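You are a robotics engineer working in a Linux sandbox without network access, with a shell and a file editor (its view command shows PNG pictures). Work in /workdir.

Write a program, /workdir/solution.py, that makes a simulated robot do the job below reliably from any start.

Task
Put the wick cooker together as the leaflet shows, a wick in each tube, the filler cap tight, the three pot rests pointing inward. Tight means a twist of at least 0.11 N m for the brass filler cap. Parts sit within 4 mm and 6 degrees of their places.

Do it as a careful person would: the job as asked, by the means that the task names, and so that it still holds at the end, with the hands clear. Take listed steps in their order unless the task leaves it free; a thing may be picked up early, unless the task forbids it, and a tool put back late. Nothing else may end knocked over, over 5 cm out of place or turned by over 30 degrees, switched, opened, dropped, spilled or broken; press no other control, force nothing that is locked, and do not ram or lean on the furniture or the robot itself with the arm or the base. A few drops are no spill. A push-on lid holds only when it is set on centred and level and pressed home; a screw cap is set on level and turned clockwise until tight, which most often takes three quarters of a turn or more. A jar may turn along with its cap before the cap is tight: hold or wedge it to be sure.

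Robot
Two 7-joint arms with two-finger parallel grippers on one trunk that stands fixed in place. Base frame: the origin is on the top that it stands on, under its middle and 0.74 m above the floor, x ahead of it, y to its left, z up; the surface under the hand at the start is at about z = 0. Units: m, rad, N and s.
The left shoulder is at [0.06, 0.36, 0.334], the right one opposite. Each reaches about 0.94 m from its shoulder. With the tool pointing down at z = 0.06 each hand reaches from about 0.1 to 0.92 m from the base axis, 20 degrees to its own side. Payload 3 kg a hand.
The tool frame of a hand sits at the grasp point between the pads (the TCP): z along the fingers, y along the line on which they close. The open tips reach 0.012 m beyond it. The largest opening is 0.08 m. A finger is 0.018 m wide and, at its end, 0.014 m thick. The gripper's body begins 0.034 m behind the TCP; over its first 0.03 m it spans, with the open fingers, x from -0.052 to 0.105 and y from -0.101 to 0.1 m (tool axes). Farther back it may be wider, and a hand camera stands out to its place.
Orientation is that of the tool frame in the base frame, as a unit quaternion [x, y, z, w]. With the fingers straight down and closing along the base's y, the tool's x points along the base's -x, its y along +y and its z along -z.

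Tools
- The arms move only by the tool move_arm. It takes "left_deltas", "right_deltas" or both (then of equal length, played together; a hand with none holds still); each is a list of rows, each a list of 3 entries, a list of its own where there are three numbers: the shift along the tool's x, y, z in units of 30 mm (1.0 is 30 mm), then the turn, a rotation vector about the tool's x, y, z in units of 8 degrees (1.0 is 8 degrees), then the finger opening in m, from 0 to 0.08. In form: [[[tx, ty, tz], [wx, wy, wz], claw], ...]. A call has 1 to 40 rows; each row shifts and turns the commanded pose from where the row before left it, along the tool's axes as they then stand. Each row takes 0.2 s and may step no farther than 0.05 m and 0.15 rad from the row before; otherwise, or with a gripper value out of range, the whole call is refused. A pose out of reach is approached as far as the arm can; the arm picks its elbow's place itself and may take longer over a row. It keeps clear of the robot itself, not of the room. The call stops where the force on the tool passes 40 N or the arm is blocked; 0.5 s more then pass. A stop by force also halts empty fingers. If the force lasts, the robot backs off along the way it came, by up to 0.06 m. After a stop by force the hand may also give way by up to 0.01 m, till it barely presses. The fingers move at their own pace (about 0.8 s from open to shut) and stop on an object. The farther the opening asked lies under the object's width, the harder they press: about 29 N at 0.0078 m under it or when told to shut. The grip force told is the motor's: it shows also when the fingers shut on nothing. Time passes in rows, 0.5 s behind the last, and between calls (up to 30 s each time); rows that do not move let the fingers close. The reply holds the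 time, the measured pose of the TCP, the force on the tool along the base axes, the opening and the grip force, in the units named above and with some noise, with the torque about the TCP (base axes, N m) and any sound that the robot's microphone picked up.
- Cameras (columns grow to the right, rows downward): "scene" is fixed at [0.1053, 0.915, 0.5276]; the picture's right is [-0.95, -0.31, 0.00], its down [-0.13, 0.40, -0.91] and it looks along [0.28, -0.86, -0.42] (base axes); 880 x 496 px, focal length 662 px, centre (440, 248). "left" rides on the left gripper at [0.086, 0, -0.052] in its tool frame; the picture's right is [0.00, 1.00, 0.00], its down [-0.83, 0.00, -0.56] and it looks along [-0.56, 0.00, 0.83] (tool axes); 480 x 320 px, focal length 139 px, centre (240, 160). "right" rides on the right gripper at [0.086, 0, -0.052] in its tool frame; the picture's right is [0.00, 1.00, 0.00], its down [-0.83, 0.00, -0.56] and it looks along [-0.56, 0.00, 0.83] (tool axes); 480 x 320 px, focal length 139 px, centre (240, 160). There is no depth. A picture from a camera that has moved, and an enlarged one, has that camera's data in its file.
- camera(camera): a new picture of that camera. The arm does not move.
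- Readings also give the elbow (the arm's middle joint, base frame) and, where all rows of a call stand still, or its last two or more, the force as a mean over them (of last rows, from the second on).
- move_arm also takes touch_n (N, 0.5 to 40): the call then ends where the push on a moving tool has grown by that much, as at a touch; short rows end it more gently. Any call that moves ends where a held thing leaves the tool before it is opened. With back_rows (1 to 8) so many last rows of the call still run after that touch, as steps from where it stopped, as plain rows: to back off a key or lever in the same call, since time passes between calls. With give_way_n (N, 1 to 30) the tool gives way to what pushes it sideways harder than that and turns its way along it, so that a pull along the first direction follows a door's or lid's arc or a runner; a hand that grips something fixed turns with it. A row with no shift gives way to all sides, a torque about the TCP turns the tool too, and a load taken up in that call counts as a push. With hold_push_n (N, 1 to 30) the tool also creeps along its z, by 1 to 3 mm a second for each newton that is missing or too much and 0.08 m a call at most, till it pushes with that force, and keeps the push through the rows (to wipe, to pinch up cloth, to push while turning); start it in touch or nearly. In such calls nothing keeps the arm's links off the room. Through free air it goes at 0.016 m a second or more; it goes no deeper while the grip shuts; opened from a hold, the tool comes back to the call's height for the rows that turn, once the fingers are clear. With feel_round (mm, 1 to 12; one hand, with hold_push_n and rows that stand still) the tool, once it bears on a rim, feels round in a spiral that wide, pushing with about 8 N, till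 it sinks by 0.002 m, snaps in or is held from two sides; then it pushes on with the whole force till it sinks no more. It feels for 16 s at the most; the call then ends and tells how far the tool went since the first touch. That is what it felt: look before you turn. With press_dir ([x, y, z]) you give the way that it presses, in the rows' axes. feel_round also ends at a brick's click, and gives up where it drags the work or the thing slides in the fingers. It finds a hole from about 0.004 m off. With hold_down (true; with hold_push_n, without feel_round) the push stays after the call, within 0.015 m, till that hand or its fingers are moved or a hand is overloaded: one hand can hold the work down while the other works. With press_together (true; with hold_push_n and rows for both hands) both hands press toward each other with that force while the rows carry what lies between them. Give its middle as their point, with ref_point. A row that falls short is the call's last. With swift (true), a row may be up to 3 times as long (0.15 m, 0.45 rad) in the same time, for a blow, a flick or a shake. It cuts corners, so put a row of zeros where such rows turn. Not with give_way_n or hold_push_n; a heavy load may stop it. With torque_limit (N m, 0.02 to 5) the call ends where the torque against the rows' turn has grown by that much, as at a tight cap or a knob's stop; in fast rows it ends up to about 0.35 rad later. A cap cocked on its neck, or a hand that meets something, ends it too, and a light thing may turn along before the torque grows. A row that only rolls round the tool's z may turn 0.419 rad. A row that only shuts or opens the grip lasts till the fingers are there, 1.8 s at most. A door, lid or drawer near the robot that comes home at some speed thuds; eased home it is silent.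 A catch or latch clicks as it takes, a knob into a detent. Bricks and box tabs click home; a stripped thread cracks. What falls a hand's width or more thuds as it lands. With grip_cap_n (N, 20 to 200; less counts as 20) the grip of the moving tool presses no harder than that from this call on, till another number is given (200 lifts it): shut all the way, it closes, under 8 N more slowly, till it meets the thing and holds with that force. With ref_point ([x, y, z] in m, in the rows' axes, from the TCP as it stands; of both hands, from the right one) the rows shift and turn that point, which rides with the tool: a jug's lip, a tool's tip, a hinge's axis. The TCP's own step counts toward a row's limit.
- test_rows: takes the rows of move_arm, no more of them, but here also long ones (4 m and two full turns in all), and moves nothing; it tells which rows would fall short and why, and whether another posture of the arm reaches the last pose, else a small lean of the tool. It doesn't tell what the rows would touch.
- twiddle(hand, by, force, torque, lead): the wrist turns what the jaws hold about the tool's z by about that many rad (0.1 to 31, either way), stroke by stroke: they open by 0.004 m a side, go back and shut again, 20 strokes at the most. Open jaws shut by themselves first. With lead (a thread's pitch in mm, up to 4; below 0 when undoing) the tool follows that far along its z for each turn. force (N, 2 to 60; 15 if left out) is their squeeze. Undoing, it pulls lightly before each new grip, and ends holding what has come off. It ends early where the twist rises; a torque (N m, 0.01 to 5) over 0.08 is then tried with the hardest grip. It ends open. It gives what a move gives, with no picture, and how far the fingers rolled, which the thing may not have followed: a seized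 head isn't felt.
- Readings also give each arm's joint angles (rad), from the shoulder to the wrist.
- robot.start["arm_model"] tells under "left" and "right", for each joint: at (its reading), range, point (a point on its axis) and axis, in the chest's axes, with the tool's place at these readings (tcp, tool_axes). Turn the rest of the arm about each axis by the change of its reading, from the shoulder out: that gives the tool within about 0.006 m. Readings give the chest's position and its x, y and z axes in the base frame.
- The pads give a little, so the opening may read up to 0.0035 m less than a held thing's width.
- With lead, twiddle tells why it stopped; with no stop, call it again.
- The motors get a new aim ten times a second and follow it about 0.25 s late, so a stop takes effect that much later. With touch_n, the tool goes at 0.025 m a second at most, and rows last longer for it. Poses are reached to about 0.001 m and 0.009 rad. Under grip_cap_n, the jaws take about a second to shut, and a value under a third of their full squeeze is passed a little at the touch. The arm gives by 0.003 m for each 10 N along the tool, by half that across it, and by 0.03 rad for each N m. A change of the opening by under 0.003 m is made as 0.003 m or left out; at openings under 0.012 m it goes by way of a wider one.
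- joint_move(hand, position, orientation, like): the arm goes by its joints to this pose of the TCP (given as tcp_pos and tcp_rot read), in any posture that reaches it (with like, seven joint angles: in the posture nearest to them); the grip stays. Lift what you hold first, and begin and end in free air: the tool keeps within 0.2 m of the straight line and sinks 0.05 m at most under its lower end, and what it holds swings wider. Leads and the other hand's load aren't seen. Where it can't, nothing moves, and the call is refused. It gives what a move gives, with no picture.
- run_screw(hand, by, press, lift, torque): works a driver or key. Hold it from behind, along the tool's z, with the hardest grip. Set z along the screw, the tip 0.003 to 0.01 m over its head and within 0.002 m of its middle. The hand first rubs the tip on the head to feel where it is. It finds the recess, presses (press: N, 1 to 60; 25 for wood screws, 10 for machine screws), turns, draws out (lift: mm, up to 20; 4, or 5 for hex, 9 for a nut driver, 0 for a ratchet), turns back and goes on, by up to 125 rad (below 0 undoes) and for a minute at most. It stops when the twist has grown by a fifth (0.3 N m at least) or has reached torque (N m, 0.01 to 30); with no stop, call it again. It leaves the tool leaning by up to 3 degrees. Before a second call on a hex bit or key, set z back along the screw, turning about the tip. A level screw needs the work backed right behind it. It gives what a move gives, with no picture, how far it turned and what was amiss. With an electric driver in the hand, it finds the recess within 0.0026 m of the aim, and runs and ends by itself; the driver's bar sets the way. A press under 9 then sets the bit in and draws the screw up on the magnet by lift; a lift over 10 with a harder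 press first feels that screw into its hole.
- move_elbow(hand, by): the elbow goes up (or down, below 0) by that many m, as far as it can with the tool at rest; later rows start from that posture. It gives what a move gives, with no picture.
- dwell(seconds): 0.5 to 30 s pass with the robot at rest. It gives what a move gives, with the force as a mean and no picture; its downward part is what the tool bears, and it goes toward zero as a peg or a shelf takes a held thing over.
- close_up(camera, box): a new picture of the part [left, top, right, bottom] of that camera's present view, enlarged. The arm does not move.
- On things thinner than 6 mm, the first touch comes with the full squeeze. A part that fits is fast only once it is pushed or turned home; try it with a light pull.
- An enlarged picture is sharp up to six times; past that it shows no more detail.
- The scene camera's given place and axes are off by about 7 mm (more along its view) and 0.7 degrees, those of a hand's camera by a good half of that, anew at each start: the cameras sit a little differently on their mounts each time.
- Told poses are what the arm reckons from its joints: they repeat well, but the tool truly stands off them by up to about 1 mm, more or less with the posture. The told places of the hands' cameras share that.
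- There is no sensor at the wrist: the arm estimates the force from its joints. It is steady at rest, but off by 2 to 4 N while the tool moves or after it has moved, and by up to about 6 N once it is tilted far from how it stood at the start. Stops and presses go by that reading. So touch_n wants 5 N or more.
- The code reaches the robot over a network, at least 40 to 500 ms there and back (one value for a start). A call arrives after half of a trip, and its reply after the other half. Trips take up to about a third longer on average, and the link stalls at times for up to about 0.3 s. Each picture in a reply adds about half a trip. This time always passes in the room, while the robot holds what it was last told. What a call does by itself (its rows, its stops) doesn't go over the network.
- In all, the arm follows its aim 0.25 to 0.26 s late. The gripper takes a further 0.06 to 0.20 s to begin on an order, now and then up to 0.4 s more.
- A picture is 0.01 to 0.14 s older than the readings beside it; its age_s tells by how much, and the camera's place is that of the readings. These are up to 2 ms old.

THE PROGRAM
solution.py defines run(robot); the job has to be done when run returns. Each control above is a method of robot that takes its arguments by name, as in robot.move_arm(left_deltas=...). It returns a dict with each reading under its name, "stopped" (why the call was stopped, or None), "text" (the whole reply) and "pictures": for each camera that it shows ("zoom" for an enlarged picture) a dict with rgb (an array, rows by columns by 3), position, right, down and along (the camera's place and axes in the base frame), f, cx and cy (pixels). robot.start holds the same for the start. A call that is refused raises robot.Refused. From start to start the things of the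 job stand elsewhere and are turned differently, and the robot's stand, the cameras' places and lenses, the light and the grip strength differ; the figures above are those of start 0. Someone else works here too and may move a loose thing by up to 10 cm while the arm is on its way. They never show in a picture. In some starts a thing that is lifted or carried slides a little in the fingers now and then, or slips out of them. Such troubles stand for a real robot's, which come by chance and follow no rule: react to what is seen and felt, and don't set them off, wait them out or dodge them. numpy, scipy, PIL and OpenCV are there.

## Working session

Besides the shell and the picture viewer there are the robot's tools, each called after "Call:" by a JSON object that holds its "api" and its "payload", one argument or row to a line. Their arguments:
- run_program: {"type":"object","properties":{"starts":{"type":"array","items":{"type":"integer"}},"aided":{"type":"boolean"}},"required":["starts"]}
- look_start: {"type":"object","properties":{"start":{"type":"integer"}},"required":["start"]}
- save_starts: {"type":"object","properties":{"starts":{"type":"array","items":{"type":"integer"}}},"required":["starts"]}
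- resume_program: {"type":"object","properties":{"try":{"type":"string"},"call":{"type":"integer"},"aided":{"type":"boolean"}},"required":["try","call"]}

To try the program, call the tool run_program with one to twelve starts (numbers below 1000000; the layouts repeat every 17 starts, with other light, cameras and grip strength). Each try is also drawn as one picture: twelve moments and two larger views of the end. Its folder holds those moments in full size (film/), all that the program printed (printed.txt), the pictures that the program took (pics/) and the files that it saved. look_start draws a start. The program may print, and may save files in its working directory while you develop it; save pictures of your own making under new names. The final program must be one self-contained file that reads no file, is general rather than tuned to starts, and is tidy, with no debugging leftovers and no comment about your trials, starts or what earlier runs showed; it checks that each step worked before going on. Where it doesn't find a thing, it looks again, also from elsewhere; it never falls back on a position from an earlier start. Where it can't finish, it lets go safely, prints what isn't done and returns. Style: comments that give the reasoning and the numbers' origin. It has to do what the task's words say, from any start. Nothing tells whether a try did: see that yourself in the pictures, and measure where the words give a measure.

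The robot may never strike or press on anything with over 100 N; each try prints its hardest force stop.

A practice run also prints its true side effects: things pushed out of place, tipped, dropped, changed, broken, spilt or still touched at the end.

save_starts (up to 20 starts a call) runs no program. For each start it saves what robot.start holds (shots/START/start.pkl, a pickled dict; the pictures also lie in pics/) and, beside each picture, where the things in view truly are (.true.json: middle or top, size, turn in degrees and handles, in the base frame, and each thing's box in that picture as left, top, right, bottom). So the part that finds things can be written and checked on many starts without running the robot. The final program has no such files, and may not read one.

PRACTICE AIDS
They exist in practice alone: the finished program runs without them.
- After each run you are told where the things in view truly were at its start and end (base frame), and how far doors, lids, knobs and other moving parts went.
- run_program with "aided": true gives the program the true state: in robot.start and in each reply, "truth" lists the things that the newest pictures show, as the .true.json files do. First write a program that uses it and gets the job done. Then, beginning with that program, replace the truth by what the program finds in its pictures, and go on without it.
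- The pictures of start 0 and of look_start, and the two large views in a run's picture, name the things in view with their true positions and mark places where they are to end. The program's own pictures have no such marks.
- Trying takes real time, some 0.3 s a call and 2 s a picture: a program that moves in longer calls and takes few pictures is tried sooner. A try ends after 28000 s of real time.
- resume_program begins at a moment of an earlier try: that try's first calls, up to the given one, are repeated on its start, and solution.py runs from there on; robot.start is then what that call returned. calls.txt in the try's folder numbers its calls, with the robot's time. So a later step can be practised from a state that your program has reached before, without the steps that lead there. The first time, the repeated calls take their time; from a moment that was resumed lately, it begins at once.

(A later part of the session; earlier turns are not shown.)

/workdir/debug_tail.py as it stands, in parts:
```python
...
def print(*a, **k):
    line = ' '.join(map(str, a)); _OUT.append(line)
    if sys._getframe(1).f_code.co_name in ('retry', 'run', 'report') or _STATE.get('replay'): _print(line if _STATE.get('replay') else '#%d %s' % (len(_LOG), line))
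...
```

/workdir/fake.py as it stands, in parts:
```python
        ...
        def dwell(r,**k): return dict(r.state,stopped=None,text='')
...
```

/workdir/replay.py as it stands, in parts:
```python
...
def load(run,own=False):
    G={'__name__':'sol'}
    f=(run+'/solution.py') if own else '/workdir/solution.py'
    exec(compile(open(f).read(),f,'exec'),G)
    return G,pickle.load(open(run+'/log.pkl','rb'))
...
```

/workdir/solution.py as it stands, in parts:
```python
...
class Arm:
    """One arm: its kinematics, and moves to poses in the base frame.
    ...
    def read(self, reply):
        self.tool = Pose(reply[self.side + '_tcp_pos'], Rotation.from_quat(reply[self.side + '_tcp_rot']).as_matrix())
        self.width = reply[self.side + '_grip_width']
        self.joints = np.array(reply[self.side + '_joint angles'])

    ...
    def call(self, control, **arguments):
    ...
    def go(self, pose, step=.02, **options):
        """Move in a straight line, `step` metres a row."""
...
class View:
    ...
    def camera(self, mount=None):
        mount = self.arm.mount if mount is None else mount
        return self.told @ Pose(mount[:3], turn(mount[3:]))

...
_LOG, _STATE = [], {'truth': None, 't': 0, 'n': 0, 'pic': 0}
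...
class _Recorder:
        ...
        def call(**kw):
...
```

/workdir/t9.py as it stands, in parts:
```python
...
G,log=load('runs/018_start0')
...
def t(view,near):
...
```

```bash
cd /workdir; grep -v "fit #" runs/054_start43/debug.txt | cut -c1-170 | head -120
```

```text
  mount right [-1.6 0.7 -11.2] [-0.06 -0.5   0.52]
  mount left [-2.4 1.8 -1.4] [ 0.31 -0.03  0.15]
  scan [ 0.3288 -0.2211 -0.    ]
  scan [ 0.3315  0.2689 -0.    ]
== cap  call 62 t 123 cpu 15
  plan right [ 0.4841 -0.314   0.0266] lean -12 yaw -105
  plan right [ 0.4843 -0.3122  0.0267] lean -12 yaw -105
  picked call 76 w 0.0258
   STOP 88 move_arm stopped in row 8 (right hand): the force on the tool changed by as much as was asked; the commanded pose now lies on the row's line, as far along as t
Trying again: the filler cap is not screwed home.
== cap  call 139 t 430 cpu 19
Trying again: the filler cap is not screwed home.
== cap  call 267 t 1006 cpu 22
   STOP 342 twiddle the twist at the wrist rose to the torque asked for
   STOP 350 twiddle the twist at the wrist rose to the torque asked for
   STOP 356 twiddle the twist at the wrist rose to the torque asked for
   STOP 358 twiddle the twist at the wrist rose to the torque asked for
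== wick  call 365 t 1424 cpu 23
  plan left [ 0.3028 -0.1516  0.066 ] lean 0 yaw -135
  plan left [ 0.3023 -0.1519  0.0659] lean 0 yaw -135
   STOP 374 move_arm stopped in row 1 (left hand): the force on the tool passed its limit at 40 N (the readings are from after the stop); the commanded pose is now the me
Trying again: the left arm stopped (stopped in row 1 (left hand): the force on the tool passed its limit at 40 N (the readings are from after the stop); the commanded pos
== wick  call 377 t 1450 cpu 26
  scan [ 0.3014 -0.1524  0.    ]
  plan left [ 0.3025 -0.1519  0.066 ] lean 0 yaw 120
  plan left [ 0.3022 -0.1527  0.0659] lean 0 yaw 120
  picked call 402 w 0.0090
== wick  call 413 t 1526 cpu 32
  plan left [ 0.2534 -0.1511  0.0674] lean -12 yaw 15
  plan left [ 0.2534 -0.1511  0.0674] lean -12 yaw 15
  picked call 422 w 0.0080
== wick  call 434 t 1565 cpu 35
  plan left [ 0.3023 -0.1999  0.0659] lean -0 yaw 15
  plan left [ 0.3018 -0.2005  0.0659] lean -0 yaw 15
  picked call 445 w 0.0086
== wick  call 456 t 1604 cpu 37
  plan left [ 0.2524 -0.1993  0.0659] lean 0 yaw -30
  plan left [ 0.2515 -0.2001  0.0659] lean 0 yaw -30
  picked call 467 w 0.0090
   STOP 475 move_arm stopped in row 19 (left hand): the force on the tool changed by as much as was asked; the commanded pose now lies on the row's line, as far along as 
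== wick  call 479 t 1646 cpu 39
  plan left [ 0.302  -0.2479  0.066 ] lean -0 yaw 135
  plan left [ 0.3025 -0.2481  0.0659] lean -0 yaw 135
  picked call 490 w 0.0086
== wick  call 501 t 1690 cpu 42
  plan left [ 0.2519 -0.2473  0.066 ] lean -0 yaw 165
  plan left [ 0.2518 -0.2484  0.0659] lean 0 yaw 165
  picked call 512 w 0.0082
== narrow  call 523 t 1731 cpu 44
  plan right [0.3021 0.3211 0.0838] lean 0 yaw -150
  plan right [0.3028 0.3206 0.0847] lean 0 yaw -150
  picked call 537 w 0.0573
   STOP 543 move_arm stopped in row 19 (right hand): the force on the tool changed by as much as was asked; the commanded pose now lies on the row's line, as far along as
== wide  call 547 t 1784 cpu 47
  plan right [0.2226 0.256  0.0888] lean 0 yaw 180
  plan right [0.2244 0.2547 0.0887] lean 0 yaw 180
   STOP 559 move_arm stopped in row 8 (right hand): the force on the tool changed by as much as was asked; the commanded pose now lies on the row's line, as far along as 
Trying again: the fingers met something on the way to the wide sleeve.
== wide  call 562 t 1821 cpu 53
  scan [0.2244 0.3034 0.    ]
  plan right [0.236  0.2563 0.0892] lean 0 yaw 15
  plan right [0.2372 0.2567 0.0888] lean -0 yaw 15
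  picked call 588 w 0.0021
   STOP 593 move_arm stopped in row 23 (right hand): the force on the tool changed by as much as was asked; the commanded pose now lies on the row's line, as far along as
== shield  call 597 t 1896 cpu 60
  plan left [0.4776 0.1813 0.1013] lean -0 yaw -135
  plan left [0.4782 0.1819 0.1019] lean 0 yaw -135
Trying again: the wind shield is not where it was.
== shield  call 606 t 1922 cpu 70
  scan [0.4321 0.228  0.    ]
  plan left [0.4841 0.2621 0.1015] lean 0 yaw -135
  plan left [0.4838 0.2614 0.1022] lean -0 yaw -135
  picked call 624 w 0.0027
== spreader  call 633 t 1982 cpu 83
  plan left [ 0.3056 -0.3113  0.0339] lean 0 yaw -90
  plan left [ 0.3057 -0.3104  0.0336] lean -0 yaw -90
  picked call 644 w 0.0130
== rest  call 653 t 2019 cpu 85
  plan right [ 0.4554 -0.1477  0.1281] lean -2 yaw 179
  plan right [ 0.4523 -0.1466  0.128 ] lean -3 yaw 179
  picked call 666 w 0.0050
== rest  call 684 t 2075 cpu 88
  plan left [ 0.455  -0.1979  0.1283] lean -2 yaw 179
  plan left [ 0.4518 -0.1966  0.1282] lean -3 yaw -179
  picked call 697 w 0.0050
== rest  call 715 t 2131 cpu 91
  plan right [ 0.4547 -0.2482  0.1285] lean -1 yaw 179
  plan right [ 0.4527 -0.2472  0.1281] lean -3 yaw 179
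  picked call 728 w 0.0050
   STOP 741 move_arm stopped in row 12 (right hand): the force on the tool changed by as much as was asked; the commanded pose now lies on the row's line, as far along as
The cooker is put together.
calls 748 t 2198 cpu 95
```

```bash
cd /workdir; cat t21.py lg2.py; cat t24.py
```

```text
import pickle,sys,glob,numpy as np
run=glob.glob('runs/'+sys.argv[1].replace(':','_start'))[0]
L=pickle.load(open(run+'/log.pkl','rb'))
for i in map(int,sys.argv[2:]):
    n,k,r=L[i]
    print(i,n,{a:b for a,b in k.items() if 'deltas' not in a}); print('   ',r if isinstance(r,str) else r['text'][:int(1500)])
import pickle,sys,numpy as np,cv2
from scipy.spatial.transform import Rotation as Ro
from geo import tile,show
np.set_printoptions(suppress=True,linewidth=220,precision=4)
def dump(L,a,b,name=None):
    for i in range(a,min(b+1,len(L))):
        n,k,r=L[i]
        if isinstance(r,str): print(i,n,'REFUSED',r); continue
        if r.get('pictures'):
            print(i,n,[(t['name'][-10:],t['centre'],t['tilt'],t['yaw']) for t in r.get('truth') or [] if name and any(x in t['name'] for x in name.split(','))]); continue
        side=k.get('hand') or ('left' if 'left_deltas' in k else 'right')
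        R=Ro.from_quat(r[side+'_tcp_rot']).as_matrix()
        print(i,n[:5],side[0],len(k.get(side+'_deltas',[])),{a:b for a,b in k.items() if a not in('left_deltas','right_deltas','like','orientation','hand','position')},np.array(r[side+'_tcp_pos']),'z',R[:,2].round(3),'F',r[side+'_contact_force'],'w',r[side+'_grip_width'],(r['stopped'] or '')[:60])
def pics(L,idx,cols=3,scale=1.,out='v/m.png'):
    ims=[]
    for i in idx:
        for p in L[i][2]['pictures'].values():
            im=cv2.imdecode(p['rgb'],1)[::-1,::-1]; im=cv2.resize(im,(int(480*scale),int(320*scale)),interpolation=cv2.INTER_AREA).copy()
            cv2.putText(im,str(i),(3,14),0,.5,(255,255,0),1); ims.append(im)
    while len(ims)%cols: ims.append(ims[0]*0)
    cv2.imwrite(out,np.vstack([np.hstack(ims[j:j+cols]) for j in range(0,len(ims),cols)])[...,::-1])
if __name__=='__main__':
    import glob
    run=sys.argv[1] if '/' in sys.argv[1] else glob.glob('runs/'+sys.argv[1].replace(':','_start'))[0]
    L=pickle.load(open(run+'/log.pkl','rb')); a,b=int(sys.argv[2]),int(sys.argv[3])
    dump(L,a,b,sys.argv[4] if len(sys.argv)>4 else None)
    idx=[i for i in range(a,min(b+1,len(L))) if not isinstance(L[i][2],str) and L[i][2].get('pictures')]
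    if idx: pics(L,idx[-12:],3,.85)
"""offline access to recorded views with the current library: helpers"""
import sys,pickle,glob,re,cv2,numpy as np
from replay import unpack
np.set_printoptions(suppress=True,precision=2,linewidth=200)
def lib():
    G={'__name__':'s'}; exec(compile('\n'.join(open(f).read() for f in sorted(glob.glob('/workdir/src/*.py'))),'src','exec'),G); return G
class Run:
    def __init__(s,G,name):
        s.G=G; s.dir=glob.glob('/workdir/runs/'+name.replace(':','_start'))[0]; s.L=pickle.load(open(s.dir+'/log.pkl','rb'))
        class R: start=unpack(s.L[0][2])
        s.arms={side:G['Arm'](R,side) for side in('left','right')}
        s.debug=open(s.dir+'/debug.txt').read()
        for side,a,b in re.findall(r'mount (\w+) \[(.*?)\] \[(.*?)\]',s.debug):
            s.arms[side].mount=np.r_[np.array(a.split(),float)/1000,np.radians(np.array(b.split(),float))]
        for i in range(1,12):
            n,k,r=s.L[i]
            if n=='camera':
                try: s.arms[k['camera']].cast=G['colour_cast'](s.view(i))
                except Exception: pass
    def view(s,i):
        n,k,r=s.L[i]; arm=s.arms[k['camera']]; j=i
        while isinstance(s.L[j][2],str) or 'left_tcp_pos' not in s.L[j][2]: j-=1
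        arm.read(s.L[j][2]); v=s.G['View'](list(unpack(r)['pictures'].values())[0],arm); v.truth=r.get('truth'); v.n=i; return v
    def true(s,i,name):
        return [t for t in s.L[i][2].get('truth') or [] if name in t['name']]
def draw(G,fit,v,scale=1.4,box=None):
    im=np.clip(np.exp(v.logs)-6,0,255).astype(np.uint8); o=np.zeros(2)
    if box is not None: im=im[box[1]:box[3],box[0]:box[2]]; o=np.array(box[:2])
    k=480*scale/im.shape[1]; im=cv2.resize(im,(int(480*scale),int(320*scale)),interpolation=cv2.INTER_CUBIC).copy(); pose=fit.pose()
    _,P,A=fit.outline(v,pose)
    if len(P):
        across,off,con,pix=v.edge_offsets(pose(P),A@pose.R.T,.0007)
        for (u,w),f,c in zip((v.pixels(pose(P))-o+.5)*k-.5,off,con):
            cv2.circle(im,(int(u*16),int(w*16)),14,(255,0,255) if c>.06 and abs(f)<max(.0005,pix) else (255,0,0),-1,cv2.LINE_AA,4)
    im=im[::-1,::-1].copy(); cv2.putText(im,'%d %s %.2f'%(v.n,fit.part.kind,fit.support),(3,14),0,.5,(255,255,0),1); return im
def show(ims,cols=2):
    while len(ims)%cols: ims.append(ims[0]*0)
    cv2.imwrite('/workdir/v/m.png',np.vstack([np.hstack(ims[j:j+cols]) for j in range(0,len(ims),cols)])[...,::-1])
```

```bash
cd /workdir; cat > t80.py <<'EOF'
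import pickle,sys,glob,numpy as np
from scipy.spatial.transform import Rotation as Ro
np.set_printoptions(suppress=True,linewidth=220,precision=4)
run=glob.glob('runs/'+sys.argv[1].replace(':','_start'))[0]
L=pickle.load(open(run+'/log.pkl','rb')); tot=0
for i,(n,k,r) in enumerate(L):
    if n=='twiddle' and not isinstance(r,str):
        s=k['hand']; tot+=r['fingers rolled']
        print(i,s[0],'by %.2f rolled %.2f tot %.1f'%(k['by'],r['fingers rolled'],tot),np.array(r[s+'_tcp_pos']),'w',r[s+'_grip_width'],'F',r[s+'_contact_force'],(r['stopped'] or '')[:12],'t',r['time_s'])
EOF
python t80.py 054:43 | awk 'NR<=4 || NR%9==0 || /twist/' | cut -c1-150; grep "fit #\(8[0-9]\|9[0-9]\|13[0-9]\|26[0-9]\|36[0-9]\) " runs/054_start43/debug.txt | cut -c1-140; python t21.py 054:43 100 | cut -c1-1200
```

```text
104 l by 1.40 rolled 1.40 tot 1.4 [ 0.3703 -0.0859  0.089 ] w 0.0412 F [-0.2, 1.0, -0.3]  t 213.2
106 l by 1.40 rolled 1.40 tot 2.8 [ 0.3703 -0.0861  0.0886] w 0.0412 F [-0.4, 2.3, 0.6]  t 224.8
108 l by 1.40 rolled 1.40 tot 4.2 [ 0.3703 -0.0864  0.0881] w 0.0409 F [-0.4, 0.6, 0.0]  t 236.5
110 l by 1.40 rolled 1.40 tot 5.6 [ 0.3703 -0.0866  0.0882] w 0.0412 F [-0.7, 1.4, -0.4]  t 248.2
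120 l by 1.40 rolled 1.40 tot 12.6 [ 0.3701 -0.0856  0.0864] w 0.0412 F [-0.6, -0.6, -0.5]  t 306.6
150 l by 0.35 rolled 0.35 tot 22.0 [ 0.3699 -0.086   0.0857] w 0.0409 F [-0.5, 0.5, -0.2]  t 466.5
168 l by 0.35 rolled 0.35 tot 25.1 [ 0.3705 -0.0865  0.0852] w 0.0412 F [-0.5, 1.7, -0.3]  t 541.3
186 l by 0.35 rolled 0.35 tot 28.3 [ 0.3703 -0.0861  0.0848] w 0.0412 F [0.1, 1.3, -1.6]  t 623.5
204 l by 0.35 rolled 0.35 tot 31.4 [ 0.3692 -0.0855  0.0836] w 0.0409 F [-1.7, 1.3, -0.3]  t 721.1
222 l by 0.35 rolled 0.35 tot 34.6 [ 0.3705 -0.0862  0.0835] w 0.0399 F [-1.6, 0.3, -0.8]  t 824.8
240 l by 0.35 rolled 0.35 tot 37.7 [ 0.3703 -0.0865  0.0832] w 0.0412 F [-1.5, 1.2, -0.6]  t 913.8
258 l by 0.35 rolled 0.35 tot 40.8 [ 0.3703 -0.0858  0.0833] w 0.0412 F [-0.9, 1.1, -1.2]  t 988.1
288 l by 0.35 rolled 0.35 tot 44.0 [ 0.3709 -0.087   0.0855] w 0.0412 F [-0.7, 1.6, -0.3]  t 1084.4
306 l by 0.35 rolled 0.35 tot 47.1 [ 0.3708 -0.0868  0.0845] w 0.0412 F [-0.1, 1.4, -0.3]  t 1159.3
324 l by 0.35 rolled 0.35 tot 50.3 [ 0.3707 -0.0875  0.0837] w 0.0409 F [-1.2, 1.1, -0.9]  t 1234.2
342 l by 0.35 rolled 0.04 tot 53.1 [ 0.3709 -0.087   0.0837] w 0.0401 F [-1.6, 0.8, -0.9] the twist at t 1323.0
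350 l by 0.35 rolled 0.02 tot 54.1 [ 0.371  -0.0872  0.0836] w 0.0401 F [-1.3, 1.6, 0.1] the twist at t 1369.5
356 l by 0.35 rolled 0.04 tot 54.9 [ 0.3711 -0.0885  0.0837] w 0.0401 F [-0.1, 2.4, -0.7] the twist at t 1399.8
358 l by 0.35 rolled 0.14 tot 55.0 [ 0.3699 -0.0864  0.0834] w 0.0401 F [-1.6, 0.1, -1.2] the twist at t 1414.2
    fit #81 see_tank tank n2 sup 0.83 d [1.2 -0.4 0.1] [0. 0. 0.] tilt 0.0 
    fit #84 measure_load cap n1 sup 1.00 d [-0.0 -0.0 0.1] [0.  0.1 0. ] tilt 0.2 
    fit #86 see_tank tank n2 sup 0.87 d [-0.3 0.0 0.1] [ 0.   0.  -0.1] tilt 0.0 
    fit #91 sits_right cap n1 sup 0.99 d [-0.2 0.2 0.6] [0.7 0.4 0. ] tilt 0.8 
    fit #138 see_tank tank n2 sup 0.78 d [-0.8 0.2 0.0] [ 0.  -0.  -0.1] tilt 0.0 
    fit #138 tighten cap n2 sup 0.92 d [0.0 -0.4 -0.5] [ 0.5 -0.3  0. ] tilt 0.6 
    fit #266 see_tank tank n2 sup 0.75 d [0.2 -0.4 0.1] [ 0.  0. -0.] tilt 0.0 
    fit #266 tighten cap n2 sup 0.84 d [-0.4 -0.4 -0.1] [ 0.2 -0.1  0. ] tilt 0.2 
    fit #364 see_tank tank n2 sup 0.73 d [-0.2 -0.2 -0.1] [ 0.   0.  -0.2] tilt 0.0 
    fit #364 tighten cap n2 sup 0.87 d [-0.1 -0.4 -0.8] [ 0.2  0.4 -0. ] tilt 0.4 
    fit #366 locate wick n1 sup 0.97 d [-0.2 -0.1 -0.9] [-0.  0.  0.] tilt 0.0 
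    fit #366 locate wick n1 sup 0.99 d [-0.2 -0.2 -0.1] [-0. -0.  0.] tilt 0.0 
    fit #366 confirm wick n1 sup 0.78 d [0.1 0.0 -0.2] [ 0.1 -0.1 -0. ] tilt 0.1 
100 close_up {'camera': 'left', 'box': [59, 0, 480, 281]}
    1.14 times; it has an f, cx and cy of its own
```

```bash
cd /workdir; python t80.py 054:41 | cut -c1-150 | awk 'NR<=3 || NR%4==0 || /twist/'; for s in 42 44 45 46; do echo $s; python t80.py 054:$s | tail -2| cut -c1-150; done
```

```text
109 l by 2.00 rolled 2.01 tot 2.0 [0.457  0.0256 0.0882] w 0.0411 F [-0.9, -1.3, 2.3]  t 194.2
111 l by 2.00 rolled 2.01 tot 4.0 [0.4573 0.0258 0.0873] w 0.0411 F [1.3, -0.1, 0.6]  t 207.8
113 l by 2.00 rolled 2.01 tot 6.0 [0.4572 0.0258 0.0869] w 0.0411 F [1.2, -0.7, -0.5]  t 221.0
115 l by 2.00 rolled 2.01 tot 8.0 [0.4576 0.0262 0.087 ] w 0.0411 F [0.8, -1.9, -0.3]  t 233.7
123 l by 2.00 rolled 2.01 tot 16.1 [0.4571 0.0256 0.0853] w 0.0411 F [0.2, 0.8, 0.6]  t 290.9
143 l by 2.00 rolled 2.01 tot 24.1 [0.457  0.0256 0.0857] w 0.0411 F [0.6, 1.2, -1.7]  t 365.9
147 l by 2.00 rolled 0.30 tot 26.4 [0.4575 0.0256 0.0853] w 0.0411 F [0.3, -0.4, -0.4] the twist at t 399.9
151 l by 2.00 rolled 2.01 tot 30.4 [0.4572 0.0256 0.0858] w 0.0622 F [-0.7, -1.1, 1.6]  t 441.5
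153 l by 2.00 rolled 0.04 tot 30.4 [0.4577 0.025  0.0856] w 0.0612 F [1.7, -1.2, 1.7] the twist at t 465.0
157 l by 2.00 rolled 0.31 tot 32.8 [0.457  0.0252 0.0852] w 0.0622 F [0.2, 0.6, 0.8] the twist at t 509.7
159 l by 2.00 rolled 0.30 tot 33.1 [0.4573 0.0244 0.0855] w 0.0622 F [2.1, -0.7, -0.3] the twist at t 530.2
42
117 l by 2.00 rolled 1.26 tot 13.3 [0.2754 0.018  0.0858] w 0.041 F [0.2, -0.1, -1.0] the twist at t 269.4
119 l by 2.00 rolled 0.68 tot 14.0 [0.2755 0.017  0.0858] w 0.041 F [0.9, 0.1, -0.9] the twist at t 287.2
44
126 l by 2.00 rolled 0.85 tot 12.9 [0.2752 0.0191 0.0862] w 0.0412 F [-0.4, 0.7, -0.2] the twist at t 291.7
128 l by 2.00 rolled 0.30 tot 13.2 [0.2758 0.0179 0.0857] w 0.0412 F [0.4, 0.7, 0.3] the twist at t 306.4
45
123 l by 1.40 rolled 0.68 tot 13.2 [ 0.3794 -0.0877  0.0851] w 0.0411 F [-1.0, 0.1, -0.4] the twist at t 289.2
125 l by 1.40 rolled 0.84 tot 14.1 [ 0.379  -0.0876  0.0852] w 0.0411 F [-1.2, -1.2, 0.9] the twist at t 307.8
46
131 l by 1.05 rolled 0.84 tot 15.5 [ 0.2798 -0.0835  0.0866] w 0.041 F [0.6, 1.0, 1.2] the twist at t 349.7
133 l by 1.05 rolled 0.28 tot 15.8 [ 0.2801 -0.0837  0.0856] w 0.041 F [-0.8, 0.7, 1.0] the twist at t 366.3
```

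```bash
cd /workdir; python - <<'EOF'
import pickle
for name,idx in (('054_start43',[120,124,128,340,342,344,356,358]),('054_start41',[123,145,147,149,151,153,155]),('054_start42',[115,117,119])):
    L=pickle.load(open('runs/%s/log.pkl'%name,'rb'))
    for i in idx:
        n,k,r=L[i]
        extra={a:b for a,b in r.items() if not a.startswith(('left_','right_','chest')) and a not in('text','pictures')}
        print(name[-2:],i,extra,r[k['hand']+'_ft_torque'],r[k['hand']+'_gripper_force'],r[k['hand']+'_grip_width'])
print(L[117][2]['text'])
EOF
```

```text
43 120 {'stopped': None, 'time_s': 306.6, 'fingers rolled': 1.396, 'strokes': 2} [0.09, -0.18, 0.09] 0.1 0.0412
43 124 {'stopped': None, 'time_s': 350.6, 'fingers rolled': 1.396, 'strokes': 3} [0.01, 0.0, 0.0] 0.0 0.0412
43 128 {'stopped': None, 'time_s': 376.9, 'fingers rolled': 1.396, 'strokes': 2} [-0.15, -0.1, 0.07] 0.1 0.0412
43 340 {'stopped': None, 'time_s': 1308.1, 'fingers rolled': 0.349, 'strokes': 1} [-0.02, -0.1, -0.03] 0.0 0.0412
43 342 {'stopped': 'the twist at the wrist rose to the torque asked for', 'time_s': 1323.0, 'fingers rolled': 0.035, 'strokes': 2} [0.08, -0.13, -0.08] 0.1 0.0401
43 344 {'stopped': None, 'time_s': 1338.1, 'fingers rolled': 0.349, 'strokes': 2} [0.19, -0.08, -0.1] 0.1 0.0409
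43 356 {'stopped': 'the twist at the wrist rose to the torque asked for', 'time_s': 1399.8, 'fingers rolled': 0.035, 'strokes': 2} [0.04, 0.19, -0.09] 0.1 0.0401
43 358 {'stopped': 'the twist at the wrist rose to the torque asked for', 'time_s': 1414.2, 'fingers rolled': 0.14, 'strokes': 2} [0.11, -0.03, -0.01] 0.2 0.0401
41 123 {'stopped': None, 'time_s': 290.9, 'fingers rolled': 2.007, 'strokes': 2} [0.02, 0.03, 0.1] 0.1 0.0411
41 145 {'stopped': None, 'time_s': 380.9, 'fingers rolled': 2.007, 'strokes': 2} [0.03, 0.31, 0.09] 0.1 0.0411
41 147 {'stopped': 'the twist at the wrist rose to the torque asked for', 'time_s': 399.9, 'fingers rolled': 0.297, 'strokes': 2} [0.05, 0.25, -0.02] 0.0 0.0411
41 149 {'stopped': None, 'time_s': 412.1, 'fingers rolled': 2.007, 'strokes': 2} [0.31, 0.18, 0.07] 0.1 0.0411
41 151 {'stopped': None, 'time_s': 441.5, 'fingers rolled': 2.007, 'strokes': 3} [0.18, 0.08, 0.06] 0.1 0.0622
41 153 {'stopped': 'the twist at the wrist rose to the torque asked for', 'time_s': 465.0, 'fingers rolled': 0.035, 'strokes': 2} [0.27, 0.24, -0.1] 0.0 0.0612
41 155 {'stopped': None, 'time_s': 485.7, 'fingers rolled': 2.007, 'strokes': 3} [-0.05, 0.26, 0.05] 0.1 0.0411
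42 115 {'stopped': None, 'time_s': 246.7, 'fingers rolled': 2.007, 'strokes': 2} [0.02, -0.27, -0.11] 0.0 0.0413
42 117 {'stopped': 'the twist at the wrist rose to the torque asked for', 'time_s': 269.4, 'fingers rolled': 1.257, 'strokes': 2} [-0.09, -0.06, -0.21] 0.1 0.041
42 119 {'stopped': 'the twist at the wrist rose to the torque asked for', 'time_s': 287.2, 'fingers rolled': 0.681, 'strokes': 2} [-0.02, -0.15, -0.29] 0.2 0.041
time_s: 269.4
left_tcp_pos: [0.2754, 0.018, 0.0858]
left_tcp_rot: [0.698, 0.716, -0.001, 0.0]
left_contact_force: [0.2, -0.1, -1.0]
left_mean force: [0.22, -0.08, -0.98]
left_ft_torque: [-0.09, -0.06, -0.21]
left_grip_width: 0.041
left_gripper_force: 0.1
left_joint angles: [0.463, 0.159, 0.492, 2.702, -0.244, 0.309, -0.361]
left_elbow: [0.151, 0.271, 0.635]
right_tcp_pos: [0.3232, -0.2165, 0.8039]
right_tcp_rot: [-0.246, 0.969, 0.0, -0.002]
right_contact_force: [0.8, -0.1, 1.2]
right_mean force: [0.79, -0.16, 1.06]
right_ft_torque: [-0.03, 0.2, -0.01]
right_grip_width: 0.04
right_gripper_force: 0.0
right_joint angles: [0.677, -0.133, -0.134, 0.798, -0.024, 2.478, 0.026]
right_elbow: [0.097, -0.3441, 0.6579]
chest position: [-0.0001, 0.0, 0.3341]
chest axes: [[1.0, 0.0, 0.0], [0.0, 1.0, 0.0], [0.0, 0.0, 1.0]]
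fingers rolled: 1.257
strokes: 2
stopped: the twist at the wrist rose to the torque asked for
```

```bash
cd /workdir; cat xb.sh; cat x70.py | head -40; sed -n '100,106p;126,134p' runs/054_start43/calls.txt; grep -c REFUSED runs/054_start43/debug.txt; python lg2.py 054:43 126 133 | cut -c1-200
```

```text
python - "$1" <<'PY'
import sys,glob
open('solution.py','w').write('\n\n'.join(open(f).read() for f in sorted(glob.glob('src/*.py')))+'\n'+open(sys.argv[1]).read()+open('debug_tail.py').read())
PY
import pickle
def run(robot):
    start = pickle.load(open('/workdir/shots/37/start.pkl', 'rb'))
    rb = robot.robot; now = rb.dwell(seconds=.5); robot.start = start; _LOG[0] = ('start', {}, _pack(start))
    job = Job(robot); b = job.bench; cal = pickle.load(open('/workdir/v/m37.pkl', 'rb'))
    robot.dwell(seconds=.5)
    for arm in job.arms:
        arm.read(now); arm.aim, arm.jaw = arm.tool, arm.width; arm.mount, arm.cast = cal[arm.side[0]]
        print('  mount', arm.side, _mm(arm.mount[:3]), np.degrees(arm.mount[3:]).round(2))
    b.board = Pose([.362, .018, 0]); b.tank = Part('tank', Pose([.362, .018, .008], turn(UP * np.pi))); b.floor = TALLEST_LOOSE
    for k, p in (('narrow', [.204, .378, .004]), ('wide', [.144, .202, 0]), ('shield', [.38, .293, .008]), ('spreader', [.291, -.339, .008])): b.parts.append(Part(k, Pose(p)))
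    for y in (-.147, -.197, -.247):
        b.parts.append(Part('rest', Pose([.455, y, .008], turn(UP * np.pi)))); b.holders = np.r_[b.holders, around(Pose([.455, y, .008]), .01, .015, .026)]
    for x, y in product((.252, .302), (-.152, -.2, -.248)): b.holders = np.r_[b.holders, around(Pose([x, y, .008]), .01, .015, .026)]
    for s in job.steps[:6]:
        s.part = Part(s.kind, b.tank.pose @ s.seat); s.part.seat = s.seat; s.done = True; b.parts.append(s.part)
    b.parts.append(Part('wick', Pose([.355, -.125, .008]))); b.parts[-1].lost = True
    try: retry(6, job.mount, job.steps[6]); print('DONE')
    except Trouble as t: print('FAILED', t)
    for arm in job.arms: b.park(arm)
100 200.7 s close_up
101 202.2 s move_arm
102 204.8 s move_arm
103 205.9 s move_arm
104 213.2 s twiddle
105 217.3 s move_arm
106 224.8 s twiddle
126 364.0 s twiddle
127 368.1 s move_arm
128 376.9 s twiddle
129 381.2 s move_arm
130 399.6 s twiddle
131 402.8 s move_arm
132 420.6 s twiddle
133 423.1 s move_arm
134 424.4 s move_arm
0
126 twidd l 0 {'by': 1.3962634015954636, 'force': 15, 'torque': 0.2, 'lead': 1.5} [ 0.3701 -0.0861  0.0859] z [ 0.001  0.004 -1.   ] F [0.6, 0.4, -0.7] w 0.0412 
127 move_ l 16 {} [ 0.3706 -0.0865  0.0854] z [-0.004 -0.004 -1.   ] F [-0.7, -0.8, 0.1] w 0.034 
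128 twidd l 0 {'by': 1.3962634015954636, 'force': 15, 'torque': 0.2, 'lead': 1.5} [ 0.3701 -0.0864  0.0858] z [-0.003 -0.    -1.   ] F [-1.2, 0.9, -0.4] w 0.0412 
129 move_ l 17 {} [ 0.37   -0.0861  0.0852] z [ 0.  0. -1.] F [-1.2, 0.3, -0.6] w 0.034 
130 twidd l 0 {'by': 1.3962634015954636, 'force': 15, 'torque': 0.2, 'lead': 1.5} [ 0.3701 -0.0863  0.0853] z [ 0.004 -0.006 -1.   ] F [-1.0, 1.1, 0.1] w 0.0412 
131 move_ l 11 {} [ 0.3705 -0.0857  0.0856] z [-0.008  0.006 -1.   ] F [-0.7, 0.3, -0.9] w 0.0342 
132 twidd l 0 {'by': 1.3962634015954636, 'force': 15, 'torque': 0.2, 'lead': 1.5} [ 0.3706 -0.0866  0.0857] z [-0.003  0.003 -1.   ] F [-2.1, 0.0, 0.5] w 0.0412 
133 move_ l 8 {} [ 0.3702 -0.0868  0.1266] z [-0.003  0.003 -1.   ] F [-0.5, 0.6, -0.5] w 0.0342 
```

```bash
cd /workdir; cat > x80.py <<'EOF'
import pickle
def run(robot):
    start = pickle.load(open('/workdir/runs/054_start43/log.pkl', 'rb'))[0][2]
    start = dict(start, pictures={k: dict(p, rgb=cv2.imdecode(p['rgb'], 1)) for k, p in start['pictures'].items()})
    rb = robot.robot; now = rb.dwell(seconds=.5); robot.start = start
    arm = Arm(robot, 'left'); arm.read(now); arm.aim, arm.jaw = arm.tool, .034
    home = arm.tool
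    def report(*a): print(*a)
    def truth():
        r = robot.camera(camera='left')
        return [(t['name'][-4:], t['centre'], t['yaw']) for t in r.get('truth') or [] if 'cap' in t['name'] or 'tank' in t['name']]
    report(truth())
    for force in (15, 15, 15, 30, 30, 30, 45, 45, 45, 60, 60, 60):
        t0 = _STATE['t']
        r = arm.call('twiddle', hand='left', by=.9, force=force, torque=.2, lead=1.5); arm.aim = arm.tool
        t1 = r['time_s']
        arm.go(home)
        report(force, r['fingers rolled'], r['strokes'], (r['stopped'] or '')[:30], r['left_grip_width'], 'dt %.1f' % (t1 - t0), truth())
EOF
sh xb.sh x80.py
```

```text
(no output)
```

Call:
{"api": "resume_program", "payload": {
  "try": "054_start43",
  "call": 131,
  "aided": true
}}

```text
start 43: the program ran to its end; ended at 588 s after 38 calls; force stops 0; side effects: none; picture: runs/055_start43/film.png
truly, at the start (base frame, m): green fuel tank middle [0.359, 0.0, 0.062], turned 8.0 degrees; cotton wick middle [0.252, -0.152, 0.041], turned -90.0 degrees; cotton wick middle [0.302, -0.152, 0.041], turned -90.0 degrees; cotton wick middle [0.302, -0.2, 0.041], turned -90.0 degrees; cotton wick middle [0.302, -0.248, 0.041], turned -90.0 degrees; narrow burner sleeve middle [0.303, 0.321, 0.051], turned 61.0 degrees; wide burner sleeve middle [0.224, 0.303, 0.051], turned -174.0 degrees; wind shield middle [0.432, 0.228, 0.054], turned -90.0 degrees; flame spreader middle [0.306, -0.311, 0.021], turned -139.0 degrees; iron pot rest middle [0.439, -0.147, 0.072], turned 0.0 degrees; iron pot rest middle [0.439, -0.197, 0.072], turned 0.0 degrees; iron pot rest middle [0.439, -0.247, 0.072], turned 0.0 degrees; brass filler cap middle [0.484, -0.311, 0.016],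 turned 29.0 degrees; leaflet middle [0.635, 0.022, 0.133], turned -90.0 degrees; blue napkin middle [0.461, -0.438, 0.018], its own corners [[0.342, -0.411, 0.001], [0.454, -0.382, 0.001], [0.538, -0.38, 0.001], [0.454, -0.553, 0.001]], 26% lying open
truly, at the end (base frame, m): green fuel tank middle [0.359, 0.001, 0.062], turned 7.0 degrees; cotton wick middle [0.302, -0.152, 0.041], turned -90.0 degrees; cotton wick middle [0.302, -0.2, 0.041], turned -90.0 degrees; cotton wick middle [0.302, -0.248, 0.041], turned -90.0 degrees; narrow burner sleeve middle [0.303, 0.321, 0.051], turned 61.0 degrees; wide burner sleeve middle [0.224, 0.303, 0.051], turned -174.0 degrees; wind shield middle [0.432, 0.228, 0.054], turned -90.0 degrees; flame spreader middle [0.306, -0.311, 0.021], turned -139.0 degrees; iron pot rest middle [0.438, -0.197, 0.071], turned 0.0 degrees; iron pot rest middle [0.438, -0.247, 0.071], turned 0.0 degrees; brass filler cap middle [0.37, -0.086, 0.074], turned 51.0 degrees; blue work board middle [0.362, 0.018, 0.018], turned -90.0 degrees; leaflet middle [0.635, 0.022, 0.133], turned -90.0 degrees; blue napkin middle [0.461, -0.438, 0.018], its own corners [[0.342, -0.411, 0.001], [0.454, -0.382, 0.001], [0.538, -0.38, 0.001], [0.454, -0.553, 0.001]], 26% lying open
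#2 [('tank', [0.359, 0.0, 0.062], 7.0), (' cap', [0.37, -0.086, 0.074], 51.0)]
#5 15 0.908 2  0.0412 dt 421.0 [('tank', [0.359, 0.0, 0.062], 7.0), (' cap', [0.37, -0.086, 0.074], 51.0)]
#8 15 0.908 1  0.0412 dt 9.3 [('tank', [0.359, 0.0, 0.062], 7.0), (' cap', [0.37, -0.086, 0.074], 51.0)]
#11 15 0.908 2  0.0412 dt 16.6 [('tank', [0.359, 0.001, 0.062], 7.0), (' cap', [0.37, -0.086, 0.074], 51.0)]
#14 30 0.035 2 the twist at the wrist rose to 0.0409 dt 13.0 [('tank', [0.359, 0.001, 0.062], 7.0), (' cap', [0.37, -0.086, 0.074], 51.0)]
#17 30 0.0 2 the twist at the wrist rose to 0.0409 dt 13.1 [('tank', [0.359, 0.001, 0.062], 7.0), (' cap', [0.37, -0.086, 0.074], 51.0)]
#20 30 0.017 2 the twist at the wrist rose to 0.0409 dt 13.0 [('tank', [0.359, 0.001, 0.062], 7.0), (' cap', [0.37, -0.086, 0.074], 51.0)]
#23 45 0.035 2 the twist at the wrist rose to 0.0409 dt 12.5 [('tank', [0.359, 0.001, 0.062], 7.0), (' cap', [0.37, -0.086, 0.074], 51.0)]
#26 45 0.0 2 the twist at the wrist rose to 0.0409 dt 13.0 [('tank', [0.359, 0.001, 0.062], 7.0), (' cap', [0.37, -0.086, 0.074], 51.0)]
#29 45 0.0 2 the twist at the wrist rose to 0.0409 dt 13.0 [('tank', [0.359, 0.001, 0.062], 7.0), (' cap', [0.37, -0.086, 0.074], 51.0)]
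#32 60 0.017 2 the twist at the wrist rose to 0.0407 dt 13.0 [('tank', [0.359, 0.001, 0.062], 7.0), (' cap', [0.37, -0.086, 0.074], 51.0)]
#35 60 0.0 2 the twist at the wrist rose to 0.0409 dt 13.6 [('tank', [0.359, 0.001, 0.062], 7.0), (' cap', [0.37, -0.086, 0.074], 51.0)]
#38 60 0.0 2 the twist at the wrist rose to 0.0409 dt 13.6 [('tank', [0.359, 0.001, 0.062], 7.0), (' cap', [0.37, -0.086, 0.074], 51.0)]
#38 calls 38 t 587 cpu 1
```

```bash
cd /workdir; python lg2.py 054:43 363 380 | cut -c1-220; python t21.py 054:43 374 | tail -8 | cut -c1-400; grep "fit #3[67]" runs/054_start43/debug.txt | cut -c1-120
```

```text
363 joint l 0 {} [ 0.3799 -0.0796  0.1634] z [ 0.003  0.003 -1.   ] F [-1.8, 0.2, 0.2] w 0.0342 
364 close_up []
365 joint l 0 {} [ 0.31   -0.1492  0.1367] z [-0.002  0.006 -1.   ] F [0.0, 1.3, 0.6] w 0.0342 
366 close_up []
367 move_ l 1 {} [ 0.3103 -0.149   0.1368] z [-0.001  0.004 -1.   ] F [-0.2, 1.2, 0.7] w 0.0241 
368 joint l 0 {} [ 0.3024 -0.1523  0.13  ] z [-0.001  0.002 -1.   ] F [-1.0, 0.3, -0.5] w 0.0241 
369 move_ l 8 {'touch_n': 10.0} [ 0.302  -0.1523  0.101 ] z [-0.001  0.002 -1.   ] F [-1.4, 1.0, -0.6] w 0.0241 
370 close_up []
371 move_ l 1 {} [ 0.302  -0.1522  0.1011] z [-0.001  0.002 -1.   ] F [-1.3, 0.9, -0.7] w 0.0241 
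372 move_ l 10 {'touch_n': 6.0} [ 0.3021 -0.1524  0.0662] z [-0.001  0.002 -1.   ] F [-1.6, 0.1, 0.0] w 0.0241 
373 close_up []
374 move_ l 1 {} [ 0.3021 -0.1529  0.067 ] z [-0.001  0.002 -1.   ] F [-2.4, 1.0, 1.5] w 0.0082 stopped in row 1 (left hand): the force on the tool passed i
375 move_ l 1 {} [ 0.3022 -0.153   0.067 ] z [-0.001  0.002 -1.   ] F [-2.3, 1.0, 1.1] w 0.0241 
376 move_ l 6 {} [ 0.3017 -0.1529  0.1018] z [-0.001  0.002 -1.   ] F [-1.9, -0.1, -1.6] w 0.0241 
377 move_ l 4 {} [ 0.3024 -0.1533  0.1299] z [-0.001  0.002 -1.   ] F [-1.1, 0.8, -2.0] w 0.0241 
378 joint l 0 {} [ 0.4653 -0.0693  0.5059] z [-0.002  0.001 -1.   ] F [-1.2, 1.8, -1.7] w 0.0241 
379 joint l 0 {} [0.323  0.2168 0.804 ] z [ 0.001  0.004 -1.   ] F [-0.3, -0.6, -0.5] w 0.0241 
380 joint r 0 {} [ 0.4287 -0.0264  0.224 ] z [-0.503 -0.501 -0.704] F [-0.5, -0.9, 0.6] w 0.0399 
right_gripper_force: 0.0
right_joint angles: [0.569, -0.136, -0.049, 0.803, -0.016, 2.473, 0.01]
right_elbow: [0.0951, -0.3421, 0.658]
left joints allow a turn about the tool's z of: [3.142, -3.84]
chest position: [-0.0001, -0.0, 0.3339]
chest axes: [[1.0, 0.0, 0.0], [0.0, 1.0, 0.0], [0.0, 0.0, 1.0]]
stops so far: 1, the hardest at 40 N
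stopped in row 1 (left hand): the force on the tool passed its limit at 40 N (the readings are from after the stop); the commanded pose is now the measured one
    fit #364 see_tank tank n2 sup 0.73 d [-0.2 -0.2 -0.1] [ 0.   0.  -0.2] tilt 0.0 
    fit #364 tighten cap n2 sup 0.87 d [-0.1 -0.4 -0.8] [ 0.2  0.4 -0. ] tilt 0.4 
    fit #366 locate wick n1 sup 0.97 d [-0.2 -0.1 -0.9] [-0.  0.  0.] tilt 0.0 
    fit #366 locate wick n1 sup 0.99 d [-0.2 -0.2 -0.1] [-0. -0.  0.] tilt 0.0 
    fit #366 confirm wick n1 sup 0.78 d [0.1 0.0 -0.2] [ 0.1 -0.1 -0. ] tilt 0.1 
    fit #370 locate wick n2 sup 0.93 d [-0.7 -0.4 0.5] [-0.2  0.6  0. ] tilt 0.6 
    fit #370 locate wick n2 sup 0.94 d [-0.1 -0.0 0.3] [0. 0. 0.] tilt 0.0 
    fit #370 confirm wick n1 sup 0.76 d [-0.3 -0.1 -0.2] [ 0.  -0.1  0. ] tilt 0.1 
    fit #373 locate wick n3 sup 0.96 d [0.1 0.0 0.1] [-0.3  0.6 -0. ] tilt 0.6 
    fit #373 locate wick n3 sup 0.96 d [-0.2 -0.1 0.3] [ 0.  0. -0.] tilt 0.0 
    fit #373 confirm wick n1 sup 0.72 d [-0.3 -0.2 -0.1] [-0.   0.1  0. ] tilt 0.1 
```

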